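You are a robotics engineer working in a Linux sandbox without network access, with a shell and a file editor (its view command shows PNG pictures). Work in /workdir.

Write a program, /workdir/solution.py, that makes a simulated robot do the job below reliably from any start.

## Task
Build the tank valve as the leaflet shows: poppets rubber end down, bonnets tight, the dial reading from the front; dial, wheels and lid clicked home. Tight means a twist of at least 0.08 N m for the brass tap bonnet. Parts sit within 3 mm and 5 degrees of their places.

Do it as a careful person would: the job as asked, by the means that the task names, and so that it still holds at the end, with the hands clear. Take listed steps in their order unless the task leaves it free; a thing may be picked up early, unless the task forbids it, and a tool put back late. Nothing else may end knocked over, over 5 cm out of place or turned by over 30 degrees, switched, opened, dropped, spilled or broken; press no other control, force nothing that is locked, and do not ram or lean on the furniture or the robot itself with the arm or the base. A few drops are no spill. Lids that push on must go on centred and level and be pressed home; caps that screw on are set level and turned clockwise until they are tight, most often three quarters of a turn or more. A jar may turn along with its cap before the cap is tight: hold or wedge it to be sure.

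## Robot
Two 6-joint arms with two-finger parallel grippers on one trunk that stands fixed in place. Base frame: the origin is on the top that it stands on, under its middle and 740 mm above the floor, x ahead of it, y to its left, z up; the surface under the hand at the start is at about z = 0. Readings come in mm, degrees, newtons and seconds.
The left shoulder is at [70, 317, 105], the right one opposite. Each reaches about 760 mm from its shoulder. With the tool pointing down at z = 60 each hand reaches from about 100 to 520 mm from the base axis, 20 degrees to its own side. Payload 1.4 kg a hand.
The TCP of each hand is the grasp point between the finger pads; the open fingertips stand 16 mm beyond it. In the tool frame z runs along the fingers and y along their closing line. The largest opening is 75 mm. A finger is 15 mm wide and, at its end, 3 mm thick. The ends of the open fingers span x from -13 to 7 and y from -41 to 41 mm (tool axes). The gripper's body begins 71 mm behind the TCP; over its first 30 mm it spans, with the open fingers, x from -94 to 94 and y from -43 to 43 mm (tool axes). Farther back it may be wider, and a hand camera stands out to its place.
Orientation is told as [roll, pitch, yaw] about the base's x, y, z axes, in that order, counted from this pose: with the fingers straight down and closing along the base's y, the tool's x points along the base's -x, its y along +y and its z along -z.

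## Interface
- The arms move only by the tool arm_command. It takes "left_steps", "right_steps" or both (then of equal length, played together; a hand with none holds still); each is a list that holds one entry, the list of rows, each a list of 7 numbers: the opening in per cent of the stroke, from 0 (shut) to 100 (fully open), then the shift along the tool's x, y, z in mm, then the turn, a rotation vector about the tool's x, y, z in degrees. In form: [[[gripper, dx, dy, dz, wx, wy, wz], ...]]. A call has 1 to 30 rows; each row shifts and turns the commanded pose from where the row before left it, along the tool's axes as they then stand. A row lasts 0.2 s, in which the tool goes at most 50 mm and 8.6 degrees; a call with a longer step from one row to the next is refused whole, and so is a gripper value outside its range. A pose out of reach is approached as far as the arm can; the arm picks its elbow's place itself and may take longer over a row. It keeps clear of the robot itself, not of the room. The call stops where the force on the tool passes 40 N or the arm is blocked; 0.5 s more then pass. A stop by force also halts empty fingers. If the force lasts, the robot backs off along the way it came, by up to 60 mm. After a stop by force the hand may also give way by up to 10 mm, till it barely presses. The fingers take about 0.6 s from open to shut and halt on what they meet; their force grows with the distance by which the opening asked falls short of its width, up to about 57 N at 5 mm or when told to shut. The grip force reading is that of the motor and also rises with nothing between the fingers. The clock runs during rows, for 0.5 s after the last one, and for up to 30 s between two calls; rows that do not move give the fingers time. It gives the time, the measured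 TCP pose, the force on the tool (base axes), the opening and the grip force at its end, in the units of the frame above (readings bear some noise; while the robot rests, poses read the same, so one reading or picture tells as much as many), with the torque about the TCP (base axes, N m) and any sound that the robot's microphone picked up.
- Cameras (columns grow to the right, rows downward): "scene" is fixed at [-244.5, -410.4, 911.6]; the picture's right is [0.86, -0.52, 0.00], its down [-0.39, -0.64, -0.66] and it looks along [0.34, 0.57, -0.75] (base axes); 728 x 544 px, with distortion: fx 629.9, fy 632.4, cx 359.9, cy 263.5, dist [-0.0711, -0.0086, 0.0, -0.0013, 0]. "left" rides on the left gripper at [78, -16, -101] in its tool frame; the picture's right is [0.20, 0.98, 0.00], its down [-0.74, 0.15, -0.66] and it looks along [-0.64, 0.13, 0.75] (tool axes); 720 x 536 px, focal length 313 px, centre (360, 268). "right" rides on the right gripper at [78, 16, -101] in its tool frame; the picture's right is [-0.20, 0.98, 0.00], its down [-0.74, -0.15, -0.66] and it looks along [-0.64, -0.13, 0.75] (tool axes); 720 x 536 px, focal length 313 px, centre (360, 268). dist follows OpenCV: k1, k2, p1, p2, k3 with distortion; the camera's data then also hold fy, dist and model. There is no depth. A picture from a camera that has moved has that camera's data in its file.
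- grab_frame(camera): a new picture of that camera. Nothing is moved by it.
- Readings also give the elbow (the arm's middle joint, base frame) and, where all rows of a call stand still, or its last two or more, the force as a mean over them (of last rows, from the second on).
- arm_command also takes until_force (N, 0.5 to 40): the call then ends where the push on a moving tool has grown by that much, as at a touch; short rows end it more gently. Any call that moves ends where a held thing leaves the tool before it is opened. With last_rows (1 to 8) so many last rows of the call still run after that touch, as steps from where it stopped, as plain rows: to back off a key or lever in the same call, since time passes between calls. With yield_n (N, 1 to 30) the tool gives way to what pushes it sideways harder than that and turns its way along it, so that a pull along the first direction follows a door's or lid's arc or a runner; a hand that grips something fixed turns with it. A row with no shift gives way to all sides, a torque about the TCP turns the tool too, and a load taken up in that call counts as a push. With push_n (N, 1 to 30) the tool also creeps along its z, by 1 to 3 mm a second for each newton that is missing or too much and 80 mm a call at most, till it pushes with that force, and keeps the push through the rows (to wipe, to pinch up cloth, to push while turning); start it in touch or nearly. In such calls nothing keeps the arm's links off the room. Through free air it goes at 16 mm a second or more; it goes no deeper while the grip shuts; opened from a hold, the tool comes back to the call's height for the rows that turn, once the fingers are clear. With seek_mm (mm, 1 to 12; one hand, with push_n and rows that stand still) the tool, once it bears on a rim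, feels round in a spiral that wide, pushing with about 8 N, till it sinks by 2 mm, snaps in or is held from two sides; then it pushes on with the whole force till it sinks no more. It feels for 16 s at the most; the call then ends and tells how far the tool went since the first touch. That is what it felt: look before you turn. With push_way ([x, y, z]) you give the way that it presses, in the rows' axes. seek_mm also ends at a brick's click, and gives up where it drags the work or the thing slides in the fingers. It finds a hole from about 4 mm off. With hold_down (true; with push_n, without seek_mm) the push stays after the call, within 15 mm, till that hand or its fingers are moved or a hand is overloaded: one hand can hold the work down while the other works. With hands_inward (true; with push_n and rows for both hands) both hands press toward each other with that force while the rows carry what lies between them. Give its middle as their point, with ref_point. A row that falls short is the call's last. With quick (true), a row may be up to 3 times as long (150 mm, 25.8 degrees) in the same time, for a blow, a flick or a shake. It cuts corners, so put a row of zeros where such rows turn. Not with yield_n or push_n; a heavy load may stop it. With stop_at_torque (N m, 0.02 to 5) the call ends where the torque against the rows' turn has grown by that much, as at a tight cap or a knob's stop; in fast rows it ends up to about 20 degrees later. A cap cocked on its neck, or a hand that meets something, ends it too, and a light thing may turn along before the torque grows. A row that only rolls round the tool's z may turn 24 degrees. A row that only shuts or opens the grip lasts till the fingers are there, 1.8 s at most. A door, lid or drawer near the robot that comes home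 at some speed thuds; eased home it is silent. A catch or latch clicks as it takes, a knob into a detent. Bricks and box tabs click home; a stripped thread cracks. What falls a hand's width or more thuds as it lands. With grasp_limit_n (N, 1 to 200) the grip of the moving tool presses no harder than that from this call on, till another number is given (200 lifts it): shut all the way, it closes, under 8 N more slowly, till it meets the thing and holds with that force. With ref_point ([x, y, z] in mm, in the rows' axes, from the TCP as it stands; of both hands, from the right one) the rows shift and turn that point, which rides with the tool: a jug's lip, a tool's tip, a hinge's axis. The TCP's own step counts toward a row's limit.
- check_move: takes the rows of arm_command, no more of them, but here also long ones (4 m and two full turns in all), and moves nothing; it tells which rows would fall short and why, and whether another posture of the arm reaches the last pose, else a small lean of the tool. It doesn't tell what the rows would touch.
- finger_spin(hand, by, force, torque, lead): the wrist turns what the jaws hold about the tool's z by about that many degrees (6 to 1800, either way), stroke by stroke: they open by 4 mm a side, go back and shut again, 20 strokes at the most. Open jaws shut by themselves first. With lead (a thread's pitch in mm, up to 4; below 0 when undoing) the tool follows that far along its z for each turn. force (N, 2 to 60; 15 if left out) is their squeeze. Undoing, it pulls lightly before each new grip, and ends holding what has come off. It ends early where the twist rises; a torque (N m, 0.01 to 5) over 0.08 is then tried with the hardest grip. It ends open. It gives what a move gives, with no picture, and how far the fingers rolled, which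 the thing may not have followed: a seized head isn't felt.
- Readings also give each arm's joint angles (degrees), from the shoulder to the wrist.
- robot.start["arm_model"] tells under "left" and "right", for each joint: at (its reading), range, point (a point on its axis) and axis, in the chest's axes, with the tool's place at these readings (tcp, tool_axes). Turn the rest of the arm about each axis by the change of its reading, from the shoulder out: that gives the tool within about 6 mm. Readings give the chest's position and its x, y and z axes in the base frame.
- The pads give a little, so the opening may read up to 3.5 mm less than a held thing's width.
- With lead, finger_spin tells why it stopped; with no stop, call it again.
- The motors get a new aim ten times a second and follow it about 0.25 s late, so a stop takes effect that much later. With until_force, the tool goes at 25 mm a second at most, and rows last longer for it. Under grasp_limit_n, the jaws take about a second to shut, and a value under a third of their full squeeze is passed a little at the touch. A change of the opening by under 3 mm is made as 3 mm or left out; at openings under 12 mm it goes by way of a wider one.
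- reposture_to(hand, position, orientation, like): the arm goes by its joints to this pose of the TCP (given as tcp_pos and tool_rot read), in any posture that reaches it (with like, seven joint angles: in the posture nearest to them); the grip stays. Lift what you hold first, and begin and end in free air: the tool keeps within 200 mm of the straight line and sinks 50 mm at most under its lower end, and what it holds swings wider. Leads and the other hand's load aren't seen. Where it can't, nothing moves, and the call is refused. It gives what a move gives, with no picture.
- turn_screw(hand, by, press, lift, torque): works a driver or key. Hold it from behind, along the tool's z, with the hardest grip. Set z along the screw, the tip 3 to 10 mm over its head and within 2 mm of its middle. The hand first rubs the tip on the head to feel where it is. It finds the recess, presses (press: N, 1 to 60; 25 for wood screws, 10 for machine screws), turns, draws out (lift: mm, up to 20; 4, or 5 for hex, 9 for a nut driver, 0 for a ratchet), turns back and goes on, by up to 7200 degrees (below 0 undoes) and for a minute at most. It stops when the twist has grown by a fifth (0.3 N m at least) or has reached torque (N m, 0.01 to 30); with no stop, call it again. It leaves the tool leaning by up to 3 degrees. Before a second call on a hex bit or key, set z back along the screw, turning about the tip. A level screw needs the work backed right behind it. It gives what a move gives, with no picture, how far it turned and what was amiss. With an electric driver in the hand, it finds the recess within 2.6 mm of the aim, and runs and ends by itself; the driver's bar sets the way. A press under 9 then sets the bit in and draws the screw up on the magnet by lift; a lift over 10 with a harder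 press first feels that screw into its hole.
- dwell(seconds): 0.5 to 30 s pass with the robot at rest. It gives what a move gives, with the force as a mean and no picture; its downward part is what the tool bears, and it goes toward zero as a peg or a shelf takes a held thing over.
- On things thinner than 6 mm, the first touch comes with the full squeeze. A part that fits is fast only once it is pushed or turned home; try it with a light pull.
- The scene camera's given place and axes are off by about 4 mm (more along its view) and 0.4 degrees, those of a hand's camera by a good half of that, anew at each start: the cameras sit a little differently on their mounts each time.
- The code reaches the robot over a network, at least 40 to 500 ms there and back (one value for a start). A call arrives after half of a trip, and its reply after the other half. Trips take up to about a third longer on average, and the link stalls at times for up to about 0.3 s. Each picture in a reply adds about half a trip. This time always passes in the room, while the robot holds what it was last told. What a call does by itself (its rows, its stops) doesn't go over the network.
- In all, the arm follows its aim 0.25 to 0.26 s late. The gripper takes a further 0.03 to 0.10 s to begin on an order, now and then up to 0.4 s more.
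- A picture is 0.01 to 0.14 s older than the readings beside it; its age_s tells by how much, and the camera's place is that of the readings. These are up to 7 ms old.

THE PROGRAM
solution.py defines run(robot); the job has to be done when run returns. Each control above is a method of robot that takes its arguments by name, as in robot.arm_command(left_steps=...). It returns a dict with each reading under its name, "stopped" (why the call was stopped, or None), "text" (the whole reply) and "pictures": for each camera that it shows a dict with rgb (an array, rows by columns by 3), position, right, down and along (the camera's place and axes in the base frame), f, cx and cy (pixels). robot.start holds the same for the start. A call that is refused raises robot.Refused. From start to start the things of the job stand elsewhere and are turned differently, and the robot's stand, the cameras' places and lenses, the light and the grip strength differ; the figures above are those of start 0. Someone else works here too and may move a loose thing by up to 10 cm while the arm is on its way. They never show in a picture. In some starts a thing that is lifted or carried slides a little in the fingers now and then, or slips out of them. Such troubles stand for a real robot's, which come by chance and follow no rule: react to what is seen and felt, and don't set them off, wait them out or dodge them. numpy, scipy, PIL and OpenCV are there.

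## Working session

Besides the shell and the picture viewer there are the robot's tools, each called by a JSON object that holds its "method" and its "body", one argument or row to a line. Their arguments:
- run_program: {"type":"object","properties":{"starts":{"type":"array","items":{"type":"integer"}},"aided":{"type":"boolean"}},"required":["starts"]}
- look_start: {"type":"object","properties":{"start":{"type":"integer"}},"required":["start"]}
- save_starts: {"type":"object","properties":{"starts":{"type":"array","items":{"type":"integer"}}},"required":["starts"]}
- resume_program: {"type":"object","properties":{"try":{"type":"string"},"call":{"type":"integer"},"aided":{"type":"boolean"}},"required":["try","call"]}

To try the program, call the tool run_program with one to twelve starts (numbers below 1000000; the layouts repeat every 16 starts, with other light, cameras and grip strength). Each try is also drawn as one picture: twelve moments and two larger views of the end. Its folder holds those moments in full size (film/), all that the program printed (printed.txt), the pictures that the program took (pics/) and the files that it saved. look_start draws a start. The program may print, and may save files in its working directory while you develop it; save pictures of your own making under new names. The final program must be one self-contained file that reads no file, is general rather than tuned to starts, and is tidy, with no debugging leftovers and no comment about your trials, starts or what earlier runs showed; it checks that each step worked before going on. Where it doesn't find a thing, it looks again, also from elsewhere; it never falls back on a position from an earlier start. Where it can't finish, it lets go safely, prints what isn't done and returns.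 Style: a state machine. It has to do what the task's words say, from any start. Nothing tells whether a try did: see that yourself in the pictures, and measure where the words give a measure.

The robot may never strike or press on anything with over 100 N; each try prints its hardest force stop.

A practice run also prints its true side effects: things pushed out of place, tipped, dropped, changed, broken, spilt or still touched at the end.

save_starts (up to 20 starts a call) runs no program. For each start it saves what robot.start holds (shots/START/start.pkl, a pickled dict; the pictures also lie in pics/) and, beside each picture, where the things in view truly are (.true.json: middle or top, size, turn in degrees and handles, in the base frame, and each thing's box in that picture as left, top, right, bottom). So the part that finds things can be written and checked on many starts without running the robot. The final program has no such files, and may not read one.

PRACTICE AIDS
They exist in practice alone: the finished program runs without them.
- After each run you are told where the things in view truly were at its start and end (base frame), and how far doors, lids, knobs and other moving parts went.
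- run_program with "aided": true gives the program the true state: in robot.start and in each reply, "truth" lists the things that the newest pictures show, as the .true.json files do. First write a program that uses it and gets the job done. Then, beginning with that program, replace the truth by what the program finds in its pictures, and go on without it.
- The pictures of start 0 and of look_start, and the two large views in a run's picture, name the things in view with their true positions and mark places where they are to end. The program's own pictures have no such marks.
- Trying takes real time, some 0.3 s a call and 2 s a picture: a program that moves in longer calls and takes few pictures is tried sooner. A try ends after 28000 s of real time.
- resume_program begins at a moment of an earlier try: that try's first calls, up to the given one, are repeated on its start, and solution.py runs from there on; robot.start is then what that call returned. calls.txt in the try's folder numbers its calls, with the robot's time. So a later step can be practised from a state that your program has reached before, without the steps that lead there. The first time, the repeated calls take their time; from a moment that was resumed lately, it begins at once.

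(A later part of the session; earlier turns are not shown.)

View /workdir/runs/018_start129/film.png

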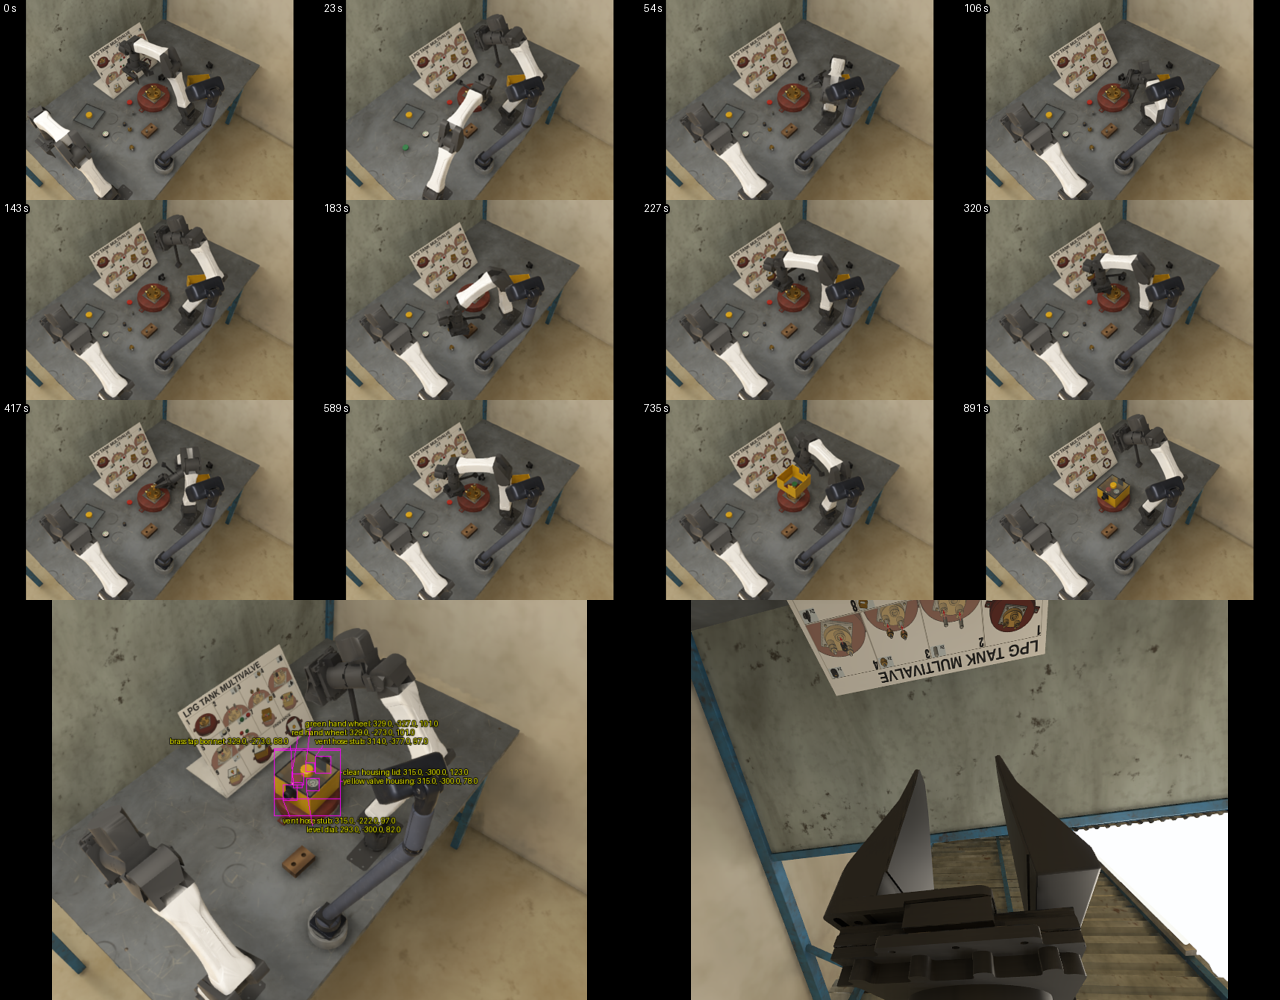

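{"method": "run_program", "body": {
  "starts": [130,131,132,133,134,135,136,137,139,140,141,142]
}}

```text
start 130: the program ran to its end; ended at 1071 s after 373 calls; force stops 0; side effects: none; picture: runs/019_start130/film.png
truly, at the start (base frame, mm): tap poppet middle [125.0, 6.0, 24.0], turned -77.0 degrees; tap poppet middle [171.0, -82.0, 14.0], turned -155.0 degrees; gauge magnet rotor middle [362.0, 300.0, 10.0], turned 77.0 degrees; yellow valve housing middle [378.0, -347.0, 38.0], turned 87.0 degrees; vent hose stub middle [236.0, -237.0, 19.0], turned 119.0 degrees; vent hose stub middle [350.0, -483.0, 19.0], turned 30.0 degrees; brass tap bonnet middle [154.0, 176.0, 16.0], turned -51.0 degrees; green hand wheel middle [278.0, 326.0, 8.0], turned 77.0 degrees; level dial middle [318.0, 187.0, 8.0], turned 148.0 degrees; clear housing lid middle [455.0, 144.0, 14.0], turned 33.0 degrees; tank valve leaflet middle [578.0, -278.0, 133.0], turned -89.0 degrees; small drilled block middle [129.0, -14.0, 11.0], turned -77.0 degrees
truly, at the end (base frame, mm): yellow valve housing middle [315.0, -100.0, 78.0], turned 90.0 degrees; vent hose stub middle [316.0, -178.0, 97.0], turned -90.0 degrees; vent hose stub middle [316.0, -23.0, 97.0], turned 90.0 degrees; brass tap bonnet middle [329.0, -73.0, 88.0], turned -121.0 degrees; red hand wheel middle [329.0, -73.0, 101.0], turned 30.0 degrees; brass tap bonnet middle [329.0, -127.0, 88.0], turned -61.0 degrees; level dial middle [293.0, -100.0, 82.0], turned -90.0 degrees; clear housing lid middle [315.0, -100.0, 123.0], turned -90.0 degrees
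The valve is built.

start 131: the program ran to its end; ended at 931 s after 392 calls; force stops 0; side effects: none; picture: runs/019_start131/film.png
truly, at the start (base frame, mm): tap poppet middle [174.0, 80.0, 24.0], turned -76.0 degrees; tap poppet middle [192.0, -69.0, 14.0], turned 35.0 degrees; gauge magnet rotor middle [414.0, 0.0, 10.0], turned -63.0 degrees; yellow valve housing middle [425.0, -323.0, 38.0], turned -149.0 degrees; vent hose stub middle [406.0, -459.0, 19.0], turned 43.0 degrees; vent hose stub middle [125.0, -496.0, 19.0], turned -94.0 degrees; brass tap bonnet middle [328.0, 185.0, 16.0], turned -104.0 degrees; red hand wheel middle [129.0, -86.0, 8.0], turned -86.0 degrees; brass tap bonnet middle [173.0, 272.0, 11.0], turned 11.0 degrees; green hand wheel middle [50.0, 98.0, 8.0], turned 27.0 degrees; level dial middle [321.0, 236.0, 8.0], turned -94.0 degrees; clear housing lid middle [446.0, 119.0, 14.0], turned 174.0 degrees; tank valve leaflet middle [653.0, -135.0, 133.0], turned -91.0 degrees; small drilled block middle [179.0, 60.0, 11.0], turned -76.0 degrees
truly, at the end (base frame, mm): yellow valve housing middle [315.0, -100.0, 78.0], turned -90.0 degrees; vent hose stub middle [316.0, -23.0, 97.0], turned 90.0 degrees; vent hose stub middle [316.0, -178.0, 97.0], turned -90.0 degrees; brass tap bonnet middle [329.0, -73.0, 88.0], turned -60.0 degrees; red hand wheel middle [329.0, -73.0, 101.0], turned -90.0 degrees; brass tap bonnet middle [329.0, -127.0, 88.0], turned 64.0 degrees; green hand wheel middle [329.0, -127.0, 101.0], turned -30.0 degrees; level dial middle [293.0, -100.0, 82.0], turned -90.0 degrees; clear housing lid middle [315.0, -100.0, 123.0], turned 90.0 degrees
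Setback: the green wheel has slid in the fingers
The valve is built.

start 132: the program ran to its end; ended at 862 s after 349 calls; force stops 0; side effects: none; picture: runs/019_start132/film.png
truly, at the start (base frame, mm): tap poppet middle [352.0, 145.0, 24.0], turned -69.0 degrees; tap poppet middle [366.0, 108.0, 24.0], turned -69.0 degrees; gauge magnet rotor middle [416.0, 47.0, 10.0], turned -100.0 degrees; yellow valve housing middle [429.0, -302.0, 38.0], turned -80.0 degrees; vent hose stub middle [143.0, -159.0, 19.0], turned 24.0 degrees; vent hose stub middle [276.0, -590.0, 19.0], turned 37.0 degrees; brass tap bonnet middle [162.0, 96.0, 16.0], turned -123.0 degrees; red hand wheel middle [219.0, 57.0, 8.0], turned 32.0 degrees; brass tap bonnet middle [311.0, 212.0, 11.0], turned -179.0 degrees; green hand wheel middle [169.0, 227.0, 8.0], turned -150.0 degrees; level dial middle [410.0, 297.0, 8.0], turned -120.0 degrees; clear housing lid middle [593.0, 174.0, 14.0], turned -88.0 degrees; small drilled block middle [359.0, 126.0, 11.0], turned -69.0 degrees; tank valve leaflet middle [667.0, -224.0, 133.0], turned -90.0 degrees
truly, at the end (base frame, mm): yellow valve housing middle [315.0, -100.0, 78.0], turned -90.0 degrees; vent hose stub middle [314.0, -178.0, 97.0], turned -90.0 degrees; vent hose stub middle [314.0, -23.0, 97.0], turned 90.0 degrees; brass tap bonnet middle [329.0, -73.0, 88.0], turned 180.0 degrees; red hand wheel middle [329.0, -73.0, 101.0], turned -90.0 degrees; brass tap bonnet middle [329.0, -127.0, 88.0], turned 171.0 degrees; green hand wheel middle [329.0, -127.0, 101.0], turned 179.0 degrees; level dial middle [293.0, -100.0, 82.0], turned -90.0 degrees; clear housing lid middle [315.0,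 -100.0, 123.0], turned -180.0 degrees
The valve is built.

start 133: the program ran to its end; ended at 999 s after 354 calls; force stops 0; side effects: none; picture: runs/019_start133/film.png
truly, at the start (base frame, mm): tap poppet middle [276.0, -59.0, 24.0], turned -54.0 degrees; tap poppet middle [357.0, -152.0, 14.0], turned -14.0 degrees; gauge magnet rotor middle [356.0, 123.0, 10.0], turned -149.0 degrees; yellow valve housing middle [150.0, -520.0, 38.0], turned -148.0 degrees; vent hose stub middle [402.0, -553.0, 19.0], turned -39.0 degrees; vent hose stub middle [499.0, -360.0, 19.0], turned 6.0 degrees; brass tap bonnet middle [166.0, 28.0, 11.0], turned 174.0 degrees; red hand wheel middle [262.0, -166.0, 8.0], turned 27.0 degrees; brass tap bonnet middle [262.0, 18.0, 16.0], turned -57.0 degrees; green hand wheel middle [467.0, 64.0, 8.0], turned 99.0 degrees; clear housing lid middle [457.0, -83.0, 14.0], turned 179.0 degrees; tank valve leaflet middle [660.0, -353.0, 133.0], turned -89.0 degrees; small drilled block middle [287.0, -75.0, 11.0], turned -54.0 degrees
truly, at the end (base frame, mm): tap poppet middle [329.0, -327.0, 76.0], turned -55.0 degrees; tap poppet middle [329.0, -273.0, 76.0], turned 1.0 degrees; gauge magnet rotor middle [293.0, -300.0, 72.0], turned 151.0 degrees; yellow valve housing middle [315.0, -300.0, 78.0], turned -90.0 degrees; vent hose stub middle [315.0, -378.0, 97.0], turned -90.0 degrees; vent hose stub middle [315.0, -223.0, 97.0], turned 91.0 degrees; brass tap bonnet middle [329.0, -327.0, 88.0], turned -120.0 degrees; brass tap bonnet middle [329.0, -273.0, 88.0], turned -120.0 degrees; green hand wheel middle [329.0, -327.0, 101.0], turned -178.0 degrees; level dial middle [293.0, -300.0, 82.0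], turned -85.0 degrees; clear housing lid middle [315.0, -300.0, 123.0], turned -180.0 degrees
The valve is built.

start 134: the program ran to its end; ended at 1137 s after 445 calls; force stops 0; side effects: none; picture: runs/019_start134/film.png
truly, at the start (base frame, mm): tap poppet middle [168.0, -63.0, 24.0], turned -96.0 degrees; tap poppet middle [281.0, -34.0, 14.0], turned 34.0 degrees; gauge magnet rotor middle [289.0, 95.0, 10.0], turned -34.0 degrees; yellow valve housing middle [107.0, -619.0, 38.0], turned -116.0 degrees; vent hose stub middle [303.0, -653.0, 19.0], turned 57.0 degrees; vent hose stub middle [243.0, -303.0, 19.0], turned -65.0 degrees; brass tap bonnet middle [294.0, 15.0, 16.0], turned -74.0 degrees; red hand wheel middle [507.0, -83.0, 8.0], turned -110.0 degrees; brass tap bonnet middle [266.0, 176.0, 11.0], turned 154.0 degrees; green hand wheel middle [203.0, 80.0, 8.0], turned 170.0 degrees; level dial middle [402.0, 35.0, 8.0], turned -96.0 degrees; clear housing lid middle [556.0, 137.0, 14.0], turned -109.0 degrees; tank valve leaflet middle [537.0, -414.0, 133.0], turned -98.0 degrees; small drilled block middle [166.0, -82.0, 11.0], turned -96.0 degrees
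truly, at the end (base frame, mm): yellow valve housing middle [315.0, -200.0, 78.0], turned -90.0 degrees; vent hose stub middle [316.0, -123.0, 97.0], turned 90.0 degrees; vent hose stub middle [315.0, -278.0, 97.0], turned -90.0 degrees; brass tap bonnet middle [329.0, -173.0, 88.0], turned -121.0 degrees; red hand wheel middle [329.0, -173.0, 101.0], turned -119.0 degrees; brass tap bonnet middle [329.0, -227.0, 88.0], turned -121.0 degrees; green hand wheel middle [329.0, -227.0, 101.0], turned 151.0 degrees; level dial middle [293.0, -200.0, 82.0], turned -89.0 degrees; clear housing lid middle [315.0, -200.0, 123.0], turned 0.0 degrees
Setback: no arm can bring the right hose stub to its place
Setback: the lid does not go in
The valve is built.

start 135: the program ran to its end; ended at 1311 s after 498 calls; force stops 6, the hardest at 54 N; side effects: none; picture: runs/019_start135/film.png
truly, at the start (base frame, mm): tap poppet middle [380.0, 125.0, 24.0], turned -99.0 degrees; tap poppet middle [173.0, -78.0, 14.0], turned 62.0 degrees; gauge magnet rotor middle [457.0, -43.0, 10.0], turned 147.0 degrees; yellow valve housing middle [313.0, -405.0, 38.0], turned -169.0 degrees; vent hose stub middle [400.0, -236.0, 19.0], turned 120.0 degrees; vent hose stub middle [146.0, -191.0, 19.0], turned -93.0 degrees; brass tap bonnet middle [137.0, 181.0, 16.0], turned -86.0 degrees; red hand wheel middle [260.0, 147.0, 8.0], turned 117.0 degrees; green hand wheel middle [449.0, 63.0, 8.0], turned 80.0 degrees; level dial middle [347.0, 326.0, 8.0], turned 34.0 degrees; clear housing lid middle [572.0, 192.0, 14.0], turned 107.0 degrees; small drilled block middle [377.0, 105.0, 11.0], turned -99.0 degrees; tank valve leaflet middle [655.0, -268.0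, 133.0], turned -96.0 degrees
truly, at the end (base frame, mm): gauge magnet rotor middle [293.0, -100.0, 72.0], turned 8.0 degrees; yellow valve housing middle [392.0, -133.0, 83.0], turned 48.0 degrees; vent hose stub middle [352.0, -195.0, 111.0], turned -132.0 degrees; vent hose stub middle [454.0, -81.0, 83.0], turned 48.0 degrees; brass tap bonnet middle [329.0, -73.0, 88.0], turned 121.0 degrees; red hand wheel middle [349.0, -99.0, 70.0], turned 153.0 degrees; level dial middle [304.0, -117.0, 81.0], turned -124.0 degrees; clear housing lid middle [250.0, -362.0, 14.0], turned 130.0 degrees
Setback: the fingers did not get down to the bonnet
Setback: the green wheel has slid in the fingers
Setback: the green wheel does not get down to the bench there
Setback: the green wheel does not get down to the bench there
Setback: the green wheel does not get down to the bench there
Setback: the green wheel does not get down to the bench there
Setback: the right arm did not arrive (None)
Setback: the left arm did not arrive (None)
Setback: the left arm did not arrive (None)
Setback: the right arm did not arrive (None)
Setback: the right arm did not arrive (stopped in row 26 (right hand): the force on the tool passed its limit at 54 N (the readings are from after the stop); the commanded pose is now the measured one)
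Setback: the right arm did not arrive (None)
Setback: the right arm did not arrive (stopped in row 11 (right hand): the arm was blocked; the commanded pose is now the measured one)
Setback: the right arm did not arrive (None)
Setback: the right arm did not arrive (None)
Setback: the right arm did not arrive (stopped in row 19 (right hand): the force on the tool passed its limit at 40 N (the readings are from after the stop); the commanded pose is now the measured one)
Setback: the right arm did not arrive (None)
Setback: the right arm did not arrive (stopped in row 23 (right hand): the force on the tool passed its limit at 42 N (the readings are from after the stop); the commanded pose is now the measured one)
Setback: the right arm did not arrive (None)
Setback: the lid does not get down to the bench there
Setback: the lid does not get down to the bench there
Setback: the lid does not get down to the bench there
Setback: the lid does not get down to the bench there
Setback: the lid does not get down to the bench there
Setback: the lid does not get down to the bench there
Setback: the lid has slipped out of the fingers
Not done: lid

start 136: the program ran to its end; ended at 661 s after 261 calls; force stops 32, the hardest at 69 N; side effects: none; picture: runs/019_start136/film.png
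truly, at the start (base frame, mm): tap poppet middle [304.0, 209.0, 24.0], turned -58.0 degrees; gauge magnet rotor middle [447.0, 79.0, 10.0], turned -122.0 degrees; yellow valve housing middle [422.0, -243.0, 38.0], turned 71.0 degrees; vent hose stub middle [294.0, -362.0, 19.0], turned -177.0 degrees; vent hose stub middle [158.0, -210.0, 19.0], turned -14.0 degrees; red hand wheel middle [160.0, 91.0, 8.0], turned 33.0 degrees; brass tap bonnet middle [172.0, 406.0, 11.0], turned -15.0 degrees; green hand wheel middle [463.0, 196.0, 8.0], turned 21.0 degrees; level dial middle [382.0, 410.0, 8.0], turned 67.0 degrees; clear housing lid middle [519.0, 334.0, 14.0], turned 18.0 degrees; small drilled block middle [315.0, 192.0, 11.0], turned -58.0 degrees; tank valve leaflet middle [662.0, -111.0, 133.0], turned -92.0 degrees
truly, at the end (base frame, mm): gauge magnet rotor middle [447.0, 79.0, 10.0], turned -122.0 degrees; yellow valve housing middle [422.0, -243.0, 38.0], turned 71.0 degrees; vent hose stub middle [294.0, -362.0, 19.0], turned -177.0 degrees; vent hose stub middle [158.0, -210.0, 19.0], turned -14.0 degrees; brass tap bonnet middle [329.0, 27.0, 88.0], turned -180.0 degrees; red hand wheel middle [160.0, 91.0, 8.0], turned 33.0 degrees; brass tap bonnet middle [328.0, 240.0, 11.0], turned 39.0 degrees; green hand wheel middle [463.0, 196.0, 8.0], turned 21.0 degrees; level dial middle [382.0, 410.0, 8.0], turned 67.0 degrees; clear housing lid middle [519.0, 334.0, 14.0], turned 18.0 degrees; small drilled block middle [311.0, 190.0, 11.0], turned -53.0 degrees
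Setback: the bonnet has slid in the fingers
Setback: the bonnet does not get down to the bench there
Setback: the bonnet does not get down to the bench there
Setback: the bonnet does not get down to the bench there
Setback: the bonnet does not get down to the bench there
Setback: the bonnet does not get down to the bench there
Setback: the bonnet does not get down to the bench there
Setback: the bonnet does not get down to the bench there
Setback: the bonnet does not get down to the bench there
Setback: the bonnet does not get down to the bench there
Setback: there is no clear way for the left arm
Setback: the bonnet does not get down to the bench there
Setback: the bonnet does not get down to the bench there
Setback: the bonnet does not get down to the bench there
Setback: the bonnet does not get down to the bench there
Setback: the bonnet does not get down to the bench there
Setback: the left arm cannot reach that pose
Setback: the bonnet does not get down to the bench there
Setback: the bonnet does not get down to the bench there
Setback: the bonnet does not get down to the bench there
Not done: right bonnet, rotor, dial, red wheel, green wheel, housing, left hose stub, right hose stub, lid

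start 137: the program ran to its end; ended at 1123 s after 430 calls; force stops 2, the hardest at 202 N; side effects: none; picture: runs/019_start137/film.png
truly, at the start (base frame, mm): tap poppet middle [371.0, 178.0, 24.0], turned -65.0 degrees; tap poppet middle [171.0, 82.0, 14.0], turned 175.0 degrees; gauge magnet rotor middle [318.0, 450.0, 10.0], turned 118.0 degrees; yellow valve housing middle [259.0, -244.0, 38.0], turned -160.0 degrees; vent hose stub middle [386.0, -262.0, 19.0], turned 85.0 degrees; vent hose stub middle [421.0, -388.0, 19.0], turned 95.0 degrees; brass tap bonnet middle [145.0, 234.0, 16.0], turned -63.0 degrees; red hand wheel middle [137.0, 1.0, 8.0], turned -103.0 degrees; brass tap bonnet middle [236.0, 252.0, 11.0], turned 120.0 degrees; green hand wheel middle [462.0, 39.0, 8.0], turned -87.0 degrees; level dial middle [331.0, 318.0, 8.0], turned -119.0 degrees; clear housing lid middle [532.0, 373.0, 14.0], turned 88.0 degrees; small drilled block middle [379.0, 160.0, 11.0], turned -65.0 degrees; tank valve leaflet middle [633.0, -27.0, 133.0], turned -98.0 degrees
truly, at the end (base frame, mm): yellow valve housing middle [315.0, 0.0, 78.0], turned -90.0 degrees; vent hose stub middle [315.0, 78.0, 97.0], turned 90.0 degrees; vent hose stub middle [316.0, -78.0, 97.0], turned -90.0 degrees; brass tap bonnet middle [329.0, 27.0, 88.0], turned 120.0 degrees; red hand wheel middle [329.0, 27.0, 101.0], turned -150.0 degrees; brass tap bonnet middle [329.0, -27.0, 88.0], turned 167.0 degrees; green hand wheel middle [329.0, -27.0, 101.0], turned -120.0 degrees; level dial middle [293.0, 0.0, 82.0], turned -89.0 degrees; clear housing lid middle [315.0, 0.0, 123.0], turned 0.0 degrees
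Setback: the fingers met something beside the bonnet
Setback: the right arm did not arrive (None)
Setback: the lid has slipped out of the fingers
The valve is built.

start 139: the program ran to its end; ended at 923 s after 362 calls; force stops 0; side effects: none; picture: runs/019_start139/film.png
truly, at the start (base frame, mm): tap poppet middle [151.0, 169.0, 24.0], turned -78.0 degrees; tap poppet middle [151.0, 38.0, 14.0], turned 49.0 degrees; gauge magnet rotor middle [273.0, 406.0, 10.0], turned -171.0 degrees; yellow valve housing middle [295.0, -298.0, 38.0], turned 22.0 degrees; vent hose stub middle [431.0, -361.0, 19.0], turned 116.0 degrees; vent hose stub middle [84.0, -142.0, 19.0], turned -46.0 degrees; red hand wheel middle [184.0, -82.0, 8.0], turned 45.0 degrees; brass tap bonnet middle [220.0, 304.0, 11.0], turned 159.0 degrees; green hand wheel middle [427.0, 380.0, 8.0], turned -163.0 degrees; level dial middle [336.0, 251.0, 8.0], turned -99.0 degrees; clear housing lid middle [460.0, 208.0, 14.0], turned 76.0 degrees; tank valve leaflet middle [608.0, -154.0, 133.0], turned -94.0 degrees; small drilled block middle [155.0, 150.0, 11.0], turned -78.0 degrees
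truly, at the end (base frame, mm): yellow valve housing middle [315.0, 0.0, 78.0], turned 90.0 degrees; vent hose stub middle [316.0, -77.0, 97.0], turned -90.0 degrees; vent hose stub middle [315.0, 78.0, 97.0], turned 90.0 degrees; brass tap bonnet middle [329.0, 27.0, 88.0], turned -60.0 degrees; red hand wheel middle [329.0, 27.0, 101.0], turned 120.0 degrees; level dial middle [293.0, 0.0, 82.0], turned -90.0 degrees; clear housing lid middle [315.0, 0.0, 123.0], turned 90.0 degrees
The valve is built.

start 140: the program ran to its end; ended at 1138 s after 422 calls; force stops 1, the hardest at 40 N; side effects: none; picture: runs/019_start140/film.png
truly, at the start (base frame, mm): gauge magnet rotor middle [529.0, 166.0, 10.0], turned 70.0 degrees; yellow valve housing middle [295.0, -315.0, 38.0], turned 166.0 degrees; vent hose stub middle [317.0, -473.0, 19.0], turned -67.0 degrees; vent hose stub middle [148.0, -333.0, 19.0], turned -160.0 degrees; brass tap bonnet middle [159.0, 81.0, 11.0], turned -100.0 degrees; red hand wheel middle [174.0, -34.0, 8.0], turned -28.0 degrees; brass tap bonnet middle [374.0, 174.0, 11.0], turned -1.0 degrees; green hand wheel middle [220.0, 345.0, 8.0], turned -178.0 degrees; level dial middle [232.0, 184.0, 8.0], turned -139.0 degrees; clear housing lid middle [566.0, 54.0, 14.0], turned 89.0 degrees; tank valve leaflet middle [578.0, -294.0, 133.0], turned -94.0 degrees; small drilled block middle [250.0, 75.0, 11.0], turned -116.0 degrees
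truly, at the end (base frame, mm): yellow valve housing middle [315.0, -100.0, 78.0], turned -90.0 degrees; vent hose stub middle [316.0, -22.0, 97.0], turned 90.0 degrees; vent hose stub middle [315.0, -177.0, 97.0], turned -90.0 degrees; red hand wheel middle [329.0, -73.0, 101.0], turned -29.0 degrees; brass tap bonnet middle [329.0, -127.0, 88.0], turned -180.0 degrees; green hand wheel middle [329.0, -127.0, 101.0], turned 60.0 degrees; level dial middle [293.0, -100.0, 82.0], turned -90.0 degrees; clear housing lid middle [315.0, -100.0, 123.0], turned 180.0 degrees; tank valve leaflet middle [578.0, -294.0, 133.0], turned -94.0 degrees
Setback: the fingers did not close on the hose stub
Setback: the fingers did not close on the hose stub
Setback: the fingers did not close on the hose stub
Setback: the fingers did not close on the hose stub
Setback: the fingers did not close on the hose stub
Setback: the left arm did not arrive (stopped in row 2 (left hand): the force on the tool passed its limit at 40 N (the readings are from after the stop); the commanded pose is now the measured one)
The valve is built.

start 141: the program ran to its end; ended at 567 s after 201 calls; force stops 0; side effects: none; picture: runs/019_start141/film.png
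truly, at the start (base frame, mm): tap poppet middle [343.0, 198.0, 24.0], turned -76.0 degrees; tap poppet middle [195.0, 52.0, 14.0], turned -32.0 degrees; gauge magnet rotor middle [97.0, 68.0, 10.0], turned -91.0 degrees; yellow valve housing middle [275.0, -241.0, 38.0], turned -123.0 degrees; vent hose stub middle [414.0, -225.0, 19.0], turned -68.0 degrees; vent hose stub middle [465.0, -409.0, 19.0], turned -30.0 degrees; brass tap bonnet middle [180.0, 197.0, 16.0], turned -120.0 degrees; red hand wheel middle [460.0, -96.0, 8.0], turned -166.0 degrees; brass tap bonnet middle [160.0, 357.0, 11.0], turned 24.0 degrees; green hand wheel middle [461.0, 48.0, 8.0], turned -164.0 degrees; clear housing lid middle [481.0, 376.0, 14.0], turned 107.0 degrees; small drilled block middle [348.0, 179.0, 11.0], turned -76.0 degrees; tank valve leaflet middle [617.0, -28.0, 133.0], turned -92.0 degrees
truly, at the end (base frame, mm): gauge magnet rotor middle [97.0, 68.0, 10.0], turned -91.0 degrees; yellow valve housing middle [275.0, -241.0, 38.0], turned -123.0 degrees; vent hose stub middle [414.0, -225.0, 19.0], turned -68.0 degrees; vent hose stub middle [465.0, -409.0, 19.0], turned -30.0 degrees; brass tap bonnet middle [329.0, 27.0, 88.0], turned 0.0 degrees; red hand wheel middle [460.0, -96.0, 8.0], turned -166.0 degrees; brass tap bonnet middle [329.0, -27.0, 91.0], turned -14.0 degrees; green hand wheel middle [461.0, 48.0, 8.0], turned -164.0 degrees; level dial middle [219.0, 416.0, 8.0], turned 135.0 degrees; clear housing lid middle [481.0, 376.0, 14.0], turned 107.0 degrees; small drilled block middle [349.0, 179.0, 11.0], turned -77.0 degrees
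Setback: no arm can bring the right bonnet to its place
Setback: no arm can bring the right bonnet to its place
Setback: no arm can bring the right bonnet to its place
Setback: no arm can bring the right bonnet to its place
Setback: no arm can bring the right bonnet to its place
Setback: no arm can bring the right bonnet to its place
Setback: no arm can bring the right bonnet to its place
Setback: no arm can bring the right bonnet to its place
Setback: no arm can bring the right bonnet to its place
Setback: no arm can bring the right bonnet to its place
Setback: no arm can bring the right bonnet to its place
Setback: no arm can bring the right bonnet to its place
Setback: no arm can bring the right bonnet to its place
Setback: no arm can bring the right bonnet to its place
Setback: no arm can bring the right bonnet to its place
Setback: the left arm cannot reach that pose
Not done: right bonnet, rotor, dial, red wheel, green wheel, housing, left hose stub, right hose stub, lid

start 142: the program ran to its end; ended at 964 s after 365 calls; force stops 0; side effects: none; picture: runs/019_start142/film.png
truly, at the start (base frame, mm): tap poppet middle [128.0, -10.0, 24.0], turned -119.0 degrees; tap poppet middle [109.0, -45.0, 24.0], turned -119.0 degrees; gauge magnet rotor middle [336.0, -13.0, 10.0], turned 57.0 degrees; yellow valve housing middle [83.0, -614.0, 38.0], turned 24.0 degrees; vent hose stub middle [409.0, -454.0, 19.0], turned 54.0 degrees; vent hose stub middle [267.0, -313.0, 19.0], turned 66.0 degrees; brass tap bonnet middle [173.0, 106.0, 16.0], turned -85.0 degrees; red hand wheel middle [341.0, -84.0, 8.0], turned 81.0 degrees; brass tap bonnet middle [380.0, 244.0, 11.0], turned 87.0 degrees; green hand wheel middle [149.0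, -208.0, 8.0], turned 24.0 degrees; level dial middle [265.0, 206.0, 8.0], turned -152.0 degrees; clear housing lid middle [480.0, 112.0, 14.0], turned -64.0 degrees; tank valve leaflet middle [624.0, -258.0, 133.0], turned -85.0 degrees; small drilled block middle [118.0, -27.0, 11.0], turned -119.0 degrees
truly, at the end (base frame, mm): yellow valve housing middle [315.0, -200.0, 78.0], turned -90.0 degrees; vent hose stub middle [316.0, -123.0, 97.0], turned 90.0 degrees; vent hose stub middle [314.0, -278.0, 97.0], turned -90.0 degrees; brass tap bonnet middle [329.0, -173.0, 88.0], turned -121.0 degrees; red hand wheel middle [329.0, -173.0, 101.0], turned 151.0 degrees; brass tap bonnet middle [329.0, -227.0, 88.0], turned 120.0 degrees; green hand wheel middle [329.0, -227.0, 101.0], turned -90.0 degrees; level dial middle [293.0, -200.0, 82.0], turned -90.0 degrees; clear housing lid middle [315.0, -200.0, 124.0], turned -90.0 degrees
The valve is built.
```

```bash
cd /workdir && grep -n "PRINT\|passed its limit\|REFUSED" runs/019_start137/log.txt | cut -c1-260
```

```text
267: 367 c114       fin r 0 {'hand': 'right', 'by': 290, 'force': 20, 'torque': 0.2, 'lead': 1.25} t307 tcp [361.5, 85.8, 95.5] F [-2.7, -1.4, -7.1] w 74.6 stops so far: 1, the hardest at 202 N stopped: the force on the tool passed its limit at 202 N (the read
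274: 384 c118       fin r 0 {'hand': 'right', 'by': 290, 'force': 20, 'torque': 0.2, 'lead': 1.25} t349 tcp [325.7, 49.2, 100.0] F [-2.5, -5.3, 2.3] w 21.4 stops so far: 2, the hardest at 202 N stopped: the force on the tool passed its limit at 42 N (the readi
303: 400 c134 PRINT Setback: the fingers met something beside the bonnet
410: 445 c186 PRINT Setback: the right arm did not arrive (None)
985: 755 c406 PRINT Setback: the lid has slipped out of the fingers
1052: 776 c430 PRINT The valve is built.
```

```bash
cd /workdir && sed -n 215,345p runs/019_start137/log.txt | cut -c1-420 | grep -v "lag mm"
```

```text
 323 c92  CARRY
 327 c93        arm r 23  t218 tcp [204.8, 126.9, 101.1] F [-0.4, -2.3, -1.4] w 21.5
 330 c94        arm r 23  t224 tcp [316.6, 55.6, 141.4] F [-0.2, 1.7, -0.9] w 21.5
 330 c94  INSERT
 331 c95     load bonnet q0.84 168 at [329.9  27.3 122.7] tilt 2.7 yaw 0.0
 331 c95        in hand [-1.3  0.5  3.5  0.2 -2.7 -0.3] slide [-0.4  0.   2.3  0.1 -2.5 -0.1]
 331 c95     base valve q0.83 797 at [316.   -2.1  39.8] tilt 0.1 yaw -0.2
 331 c95        base off [ 0.3 -1.5  1.3  0.1 -0.  -0.2]
 331 c95        over seat [ -0.8   2.9 105.2   1.1   2.5   0. ]
 331 c96        arm r 1  t225 tcp [315.6, 53.1, 145.1] F [-1.0, 0.1, -0.4] w 21.5
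 332 c97        arm r 4 {'until_force': 10} t227 tcp [315.6, 53.0, 130.5] F [-0.6, 0.7, -0.1] w 21.5
 333 c98     load bonnet q0.81 168 at [330.   24.7 112.3] tilt 0.2 yaw -0.4
 333 c98        in hand [-1.3  0.5  3.5  0.1 -2.7  0. ] slide [-0.4  0.   2.3  0.  -2.5  0.2]
 333 c98     base valve q0.85 825 at [315.   -0.4  39.2] tilt 0.2 yaw -0.1
 333 c98        base off [-0.6  0.1  0.7  0.2 -0.  -0.1]
 333 c98        over seat [ 0.9 -1.6 95.3  0.  -0.  -0.4]
 334 c99        arm r 1  t228 tcp [314.6, 54.6, 128.0] F [1.3, 1.2, -0.4] w 21.5
 334 c100       arm r 3 {'until_force': 7} t230 tcp [314.3, 54.0, 120.4] F [0.7, 0.8, 0.1] w 21.5
 336 c101       arm r 6 {'until_force': 7} t232 tcp [315.5, 53.7, 112.1] F [0.1, 1.4, 2.6] w 21.5 stopped in row 6 (right hand): the force on the tool changed by as much as was asked
 336 c101 RELEASE
 336 c102       arm r 3  t233 tcp [315.1, 55.1, 112.7] F [-0.1, -1.3, -0.2] w 31.4
 337 c103       arm r 5  t235 tcp [315.4, 55.0, 144.2] F [0.6, -1.5, -1.3] w 31.4
 337 c103 CHECK
 338 c104    base valve q0.85 785 at [315.2  -1.1  39.1] tilt 0.1 yaw -0.1
 338 c104       base off [-0.4 -0.5  0.6  0.1 -0.  -0.1]
 338 c104    check bonnet q0.77 194 at [330.1  26.1  94.6] tilt 1.1 yaw 1.2
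 338 c104       off [ 0.7 -0.5  6.4 -0.7 -0.9 -0. ] likeness  fast False
 338 c104 SCREW
 340 c105       arm r 28  t242 tcp [325.3, 44.0, 133.5] F [-1.0, -1.3, -1.4] w 34.6
 341 c106    base valve q0.84 1084 at [316.2  -0.5  39.1] tilt 0.1 yaw -0.3
 341 c106       base off [ 0.6  0.2  0.6 -0.1  0.  -0.3]
 342 c107       arm r 6 {'until_force': 12} t245 tcp [322.2, 43.3, 106.4] F [1.3, 0.7, 0.0] w 34.6
 342 c108       arm r 1  t246 tcp [323.4, 44.4, 107.5] F [1.9, 2.0, 0.7] w 34.6
 358 c109       fin r 0 {'hand': 'right', 'by': 290, 'force': 20, 'torque': 0.2, 'lead': 1.25} t281 tcp [324.4, 45.3, 105.9] F [-0.3, 0.6, 1.5] w 54.8 fingers rolled: 290.0 strokes: 3
 358 c110       arm r 1 {'until_force': 12} t282 tcp [330.3, 50.1, 106.3] F [-1.7, -1.7, -0.2] w 54.8
 359 c111       arm r 1  t283 tcp [334.1, 55.4, 103.9] F [1.5, 1.5, 0.7] w 54.8
 359 c112       arm r 1  t284 tcp [328.1, 48.0, 102.9] F [0.4, 1.4, -0.6] w 54.8
 359 c113       arm r 1  t285 tcp [328.1, 48.0, 102.8] F [1.2, 0.5, -0.1] w 54.8 right hand out of reach, approached as far as the arm can: row 1 (row 1: joint 4 at its end (1 is at the shoulder); short by 3.0 mm and 1.0 degrees)
 367 c114       fin r 0 {'hand': 'right', 'by': 290, 'force': 20, 'torque': 0.2, 'lead': 1.25} t307 tcp [361.5, 85.8, 95.5] F [-2.7, -1.4, -7.1] w 74.6 stops so far: 1, the hardest at 202 N stopped: the force on the tool passed its limit at 202 N (the readings are from after the stop); the commanded pose is now the measured one fingers rolled: 90.0 strokes: 2
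 369 c115       arm r 12 {'until_force': 12} t310 tcp [318.2, 39.0, 110.4] F [1.3, 0.9, 0.7] w 74.6 stops so far: 1, the hardest at 202 N
 369 c116       arm r 1  t311 tcp [324.3, 42.7, 107.5] F [-2.6, -2.2, -1.4] w 74.6 stops so far: 1, the hardest at 202 N
 369 c117       arm r 1  t312 tcp [326.0, 44.5, 104.3] F [1.2, 0.7, 0.7] w 74.6 stops so far: 1, the hardest at 202 N
 384 c118       fin r 0 {'hand': 'right', 'by': 290, 'force': 20, 'torque': 0.2, 'lead': 1.25} t349 tcp [325.7, 49.2, 100.0] F [-2.5, -5.3, 2.3] w 21.4 stops so far: 2, the hardest at 202 N stopped: the force on the tool passed its limit at 42 N (the readings are from after the stop); the commanded pose is now the measured one fingers rolled: 152.0 strokes: 3
 385 c119       arm r 2 {'until_force': 12} t351 tcp [329.2, 52.0, 104.9] F [2.0, 2.0, 1.3] w 21.0 stops so far: 2, the hardest at 202 N
 385 c120       arm r 1  t352 tcp [328.7, 52.1, 104.4] F [-0.7, 1.1, -1.7] w 21.0 stops so far: 2, the hardest at 202 N
 386 c121       arm r 1  t353 tcp [328.9, 51.7, 104.6] F [-8.1, -10.7, -0.9] w 21.0 stops so far: 2, the hardest at 202 N
 386 c122       arm r 1  t354 tcp [328.6, 51.1, 105.1] F [4.7, 6.9, 4.0] w 21.0 stops so far: 2, the hardest at 202 N
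 393 c123       fin r 0 {'hand': 'right', 'by': 290, 'force': 20, 'torque': 0.2, 'lead': 1.25} t371 tcp [319.1, 69.2, 99.3] F [-0.9, -0.6, -0.6] w 0.0 stops so far: 2, the hardest at 202 N fingers rolled: 19.0 strokes: 1 stopped: the grip shut on nothing
 394 c124       arm r 5 {'until_force': 12} t373 tcp [320.6, 66.1, 102.5] F [-1.9, 6.0, -2.7] w 0.0 stops so far: 2, the hardest at 202 N
 394 c125       arm r 2  t374 tcp [320.6, 64.7, 104.2] F [-6.3, 4.2, -7.6] w 0.0 stops so far: 2, the hardest at 202 N
 395 c126       arm r 1  t375 tcp [324.6, 64.4, 105.4] F [-3.1, 9.5, -7.9] w 0.0 stops so far: 2, the hardest at 202 N
 395 c127       arm r 1  t376 tcp [340.9, 15.1, 118.1] F [1.0, 1.4, 0.8] w 0.0 stops so far: 2, the hardest at 202 N
 396 c128       fin r 0 {'hand': 'right', 'by': 290, 'force': 20, 'torque': 0.2, 'lead': 1.25} t378 tcp [340.6, 15.3, 118.0] F [1.2, 0.3, 0.1] w 0.0 stops so far: 2, the hardest at 202 N fingers rolled: 0.0 strokes: 0 stopped: the jaws are shut, and hold nothing
 397 c129       arm r 9 {'until_force': 12} t381 tcp [331.0, 32.5, 113.0] F [2.7, -5.5, 4.1] w 0.0 stops so far: 2, the hardest at 202 N
 397 c130       arm r 2  t382 tcp [330.6, 33.7, 111.9] F [3.6, -9.1, 9.1] w 0.0 stops so far: 2, the hardest at 202 N
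 398 c131       arm r 2  t383 tcp [329.7, 35.9, 111.3] F [8.0, -11.2, 16.0] w 0.0 stops so far: 2, the hardest at 202 N
 398 c132       arm r 2  t384 tcp [329.6, 37.2, 110.5] F [7.8, -17.4, 16.4] w 0.0 stops so far: 2, the hardest at 202 N
 399 c133       fin r 0 {'hand': 'right', 'by': 290, 'force': 20, 'torque': 0.2, 'lead': 1.25} t387 tcp [331.6, 35.2, 113.5] F [4.1, -12.0, -2.0] w 0.0 stops so far: 2, the hardest at 202 N fingers rolled: 0.0 strokes: 0 stopped: the jaws are shut, and hold nothing
 400 c134       arm r 4 {'until_force': 12} t389 tcp [332.1, 32.2, 115.1] F [0.1, -3.0, 1.0] w 0.0 stops so far: 2, the hardest at 202 N stopped in row 4 (right hand): the force on the tool changed by as much as was asked
 400 c134 PRINT Setback: the fingers met something beside the bonnet
 400 c134 RECOVER
 401 c135       arm r 3  t390 tcp [330.1, 36.0, 115.0] F [-1.4, -1.0, -0.2] w 31.0 stops so far: 2, the hardest at 202 N
 401 c136       arm r 2  t392 tcp [336.4, 44.7, 126.3] F [-2.3, -3.3, -1.9] w 31.0 stops so far: 2, the hardest at 202 N
 401 c136 SURVEY
 401 c136 PLAN
 401 c136 CHECK
 402 c137    base valve q0.82 995 at [313.4  -1.6  39.2] tilt 0.3 yaw -0.1
 402 c137       base off [-2.1 -0.8  0.7 -0.2  0.3 -0.1]
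 402 c137    check bonnet q0.77 181 at [329.7  26.   91. ] tilt 0.8 yaw 54.6
 402 c137       off [-0.3 -0.5  2.8 -0.7  0.3  0. ] likeness  fast False
 402 c137 SCREW
 403 c138       arm r 10  t395 tcp [317.9, 44.9, 132.1] F [-0.2, -0.8, -0.1] w 34.0 stops so far: 2, the hardest at 202 N
 404 c139    base valve q0.83 997 at [314.6  -0.3  38.6] tilt 0.1 yaw -0.0
 404 c139       base off [-1.   0.3  0.1  0.1  0.  -0. ]
 405 c140       arm r 6 {'until_force': 12} t398 tcp [320.7, 55.1, 107.0] F [-0.2, -0.8, -0.8] w 34.0 stops so far: 2, the hardest at 202 N
 405 c141       arm r 1  t399 tcp [322.6, 55.1, 109.7] F [-0.5, -0.5, 0.1] w 34.0 stops so far: 2, the hardest at 202 N
 405 c142       arm r 1  t400 tcp [322.1, 53.0, 107.0] F [0.7, 1.6, 0.0] w 34.0 stops so far: 2, the hardest at 202 N
 414 c143       fin r 0 {'hand': 'right', 'by': 290, 'force': 20, 'torque': 0.2, 'lead': 1.25} t420 tcp [321.9, 42.8, 107.4] F [1.2, 0.1, 0.0] w 34.4 stops so far: 2, the hardest at 202 N fingers rolled: 290.0 strokes: 3
 414 c144       arm r 1 {'until_force': 12} t421 tcp [324.4, 46.7, 105.7] F [-0.4, -1.8, -1.1] w 34.4 stops so far: 2, the hardest at 202 N
 415 c145       arm r 1  t422 tcp [327.3, 48.9, 104.3] F [-1.3, -0.9, -0.9] w 34.4 stops so far: 2, the hardest at 202 N
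 415 c146       arm r 1  t423 tcp [323.6, 43.9, 103.5] F [1.9, 2.7, 0.9] w 34.4 stops so far: 2, the hardest at 202 N
 415 c147       arm r 1  t424 tcp [326.7, 46.5, 104.8] F [1.1, 2.7, 0.8] w 34.4 stops so far: 2, the hardest at 202 N
 427 c148       fin r 0 {'hand': 'right', 'by': 290, 'force': 20, 'torque': 0.2, 'lead': 1.25} t460 tcp [343.8, 80.0, 100.6] F [-0.3, -0.8, -0.5] w 0.0 stops so far: 2, the hardest at 202 N fingers rolled: 139.0 strokes: 5 stopped: the grip shut on nothing
 428 c149       arm r 7 {'until_force': 12} t462 tcp [330.3, 64.5, 106.2] F [3.6, 2.5, -0.3] w 0.0 stops so far: 2, the hardest at 202 N
 429 c150       arm r 1  t463 tcp [329.1, 63.7, 109.1] F [5.5, 7.3, -3.3] w 0.0 stops so far: 2, the hardest at 202 N
 429 c151       arm r 1  t464 tcp [328.5, 63.1, 109.8] F [4.5, 4.7, -6.3] w 0.0 stops so far: 2, the hardest at 202 N
 429 c152       arm r 1  t465 tcp [327.5, 63.1, 110.1] F [8.2, 9.9, -0.4] w 0.0 stops so far: 2, the hardest at 202 N
 430 c153       fin r 0 {'hand': 'right', 'by': 290, 'force': 20, 'torque': 0.2, 'lead': 1.25} t467 tcp [329.4, 62.0, 108.6] F [3.4, 5.7, -0.1] w 0.0 stops so far: 2, the hardest at 202 N fingers rolled: 0.0 strokes: 0 stopped: the jaws are shut, and hold nothing
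```

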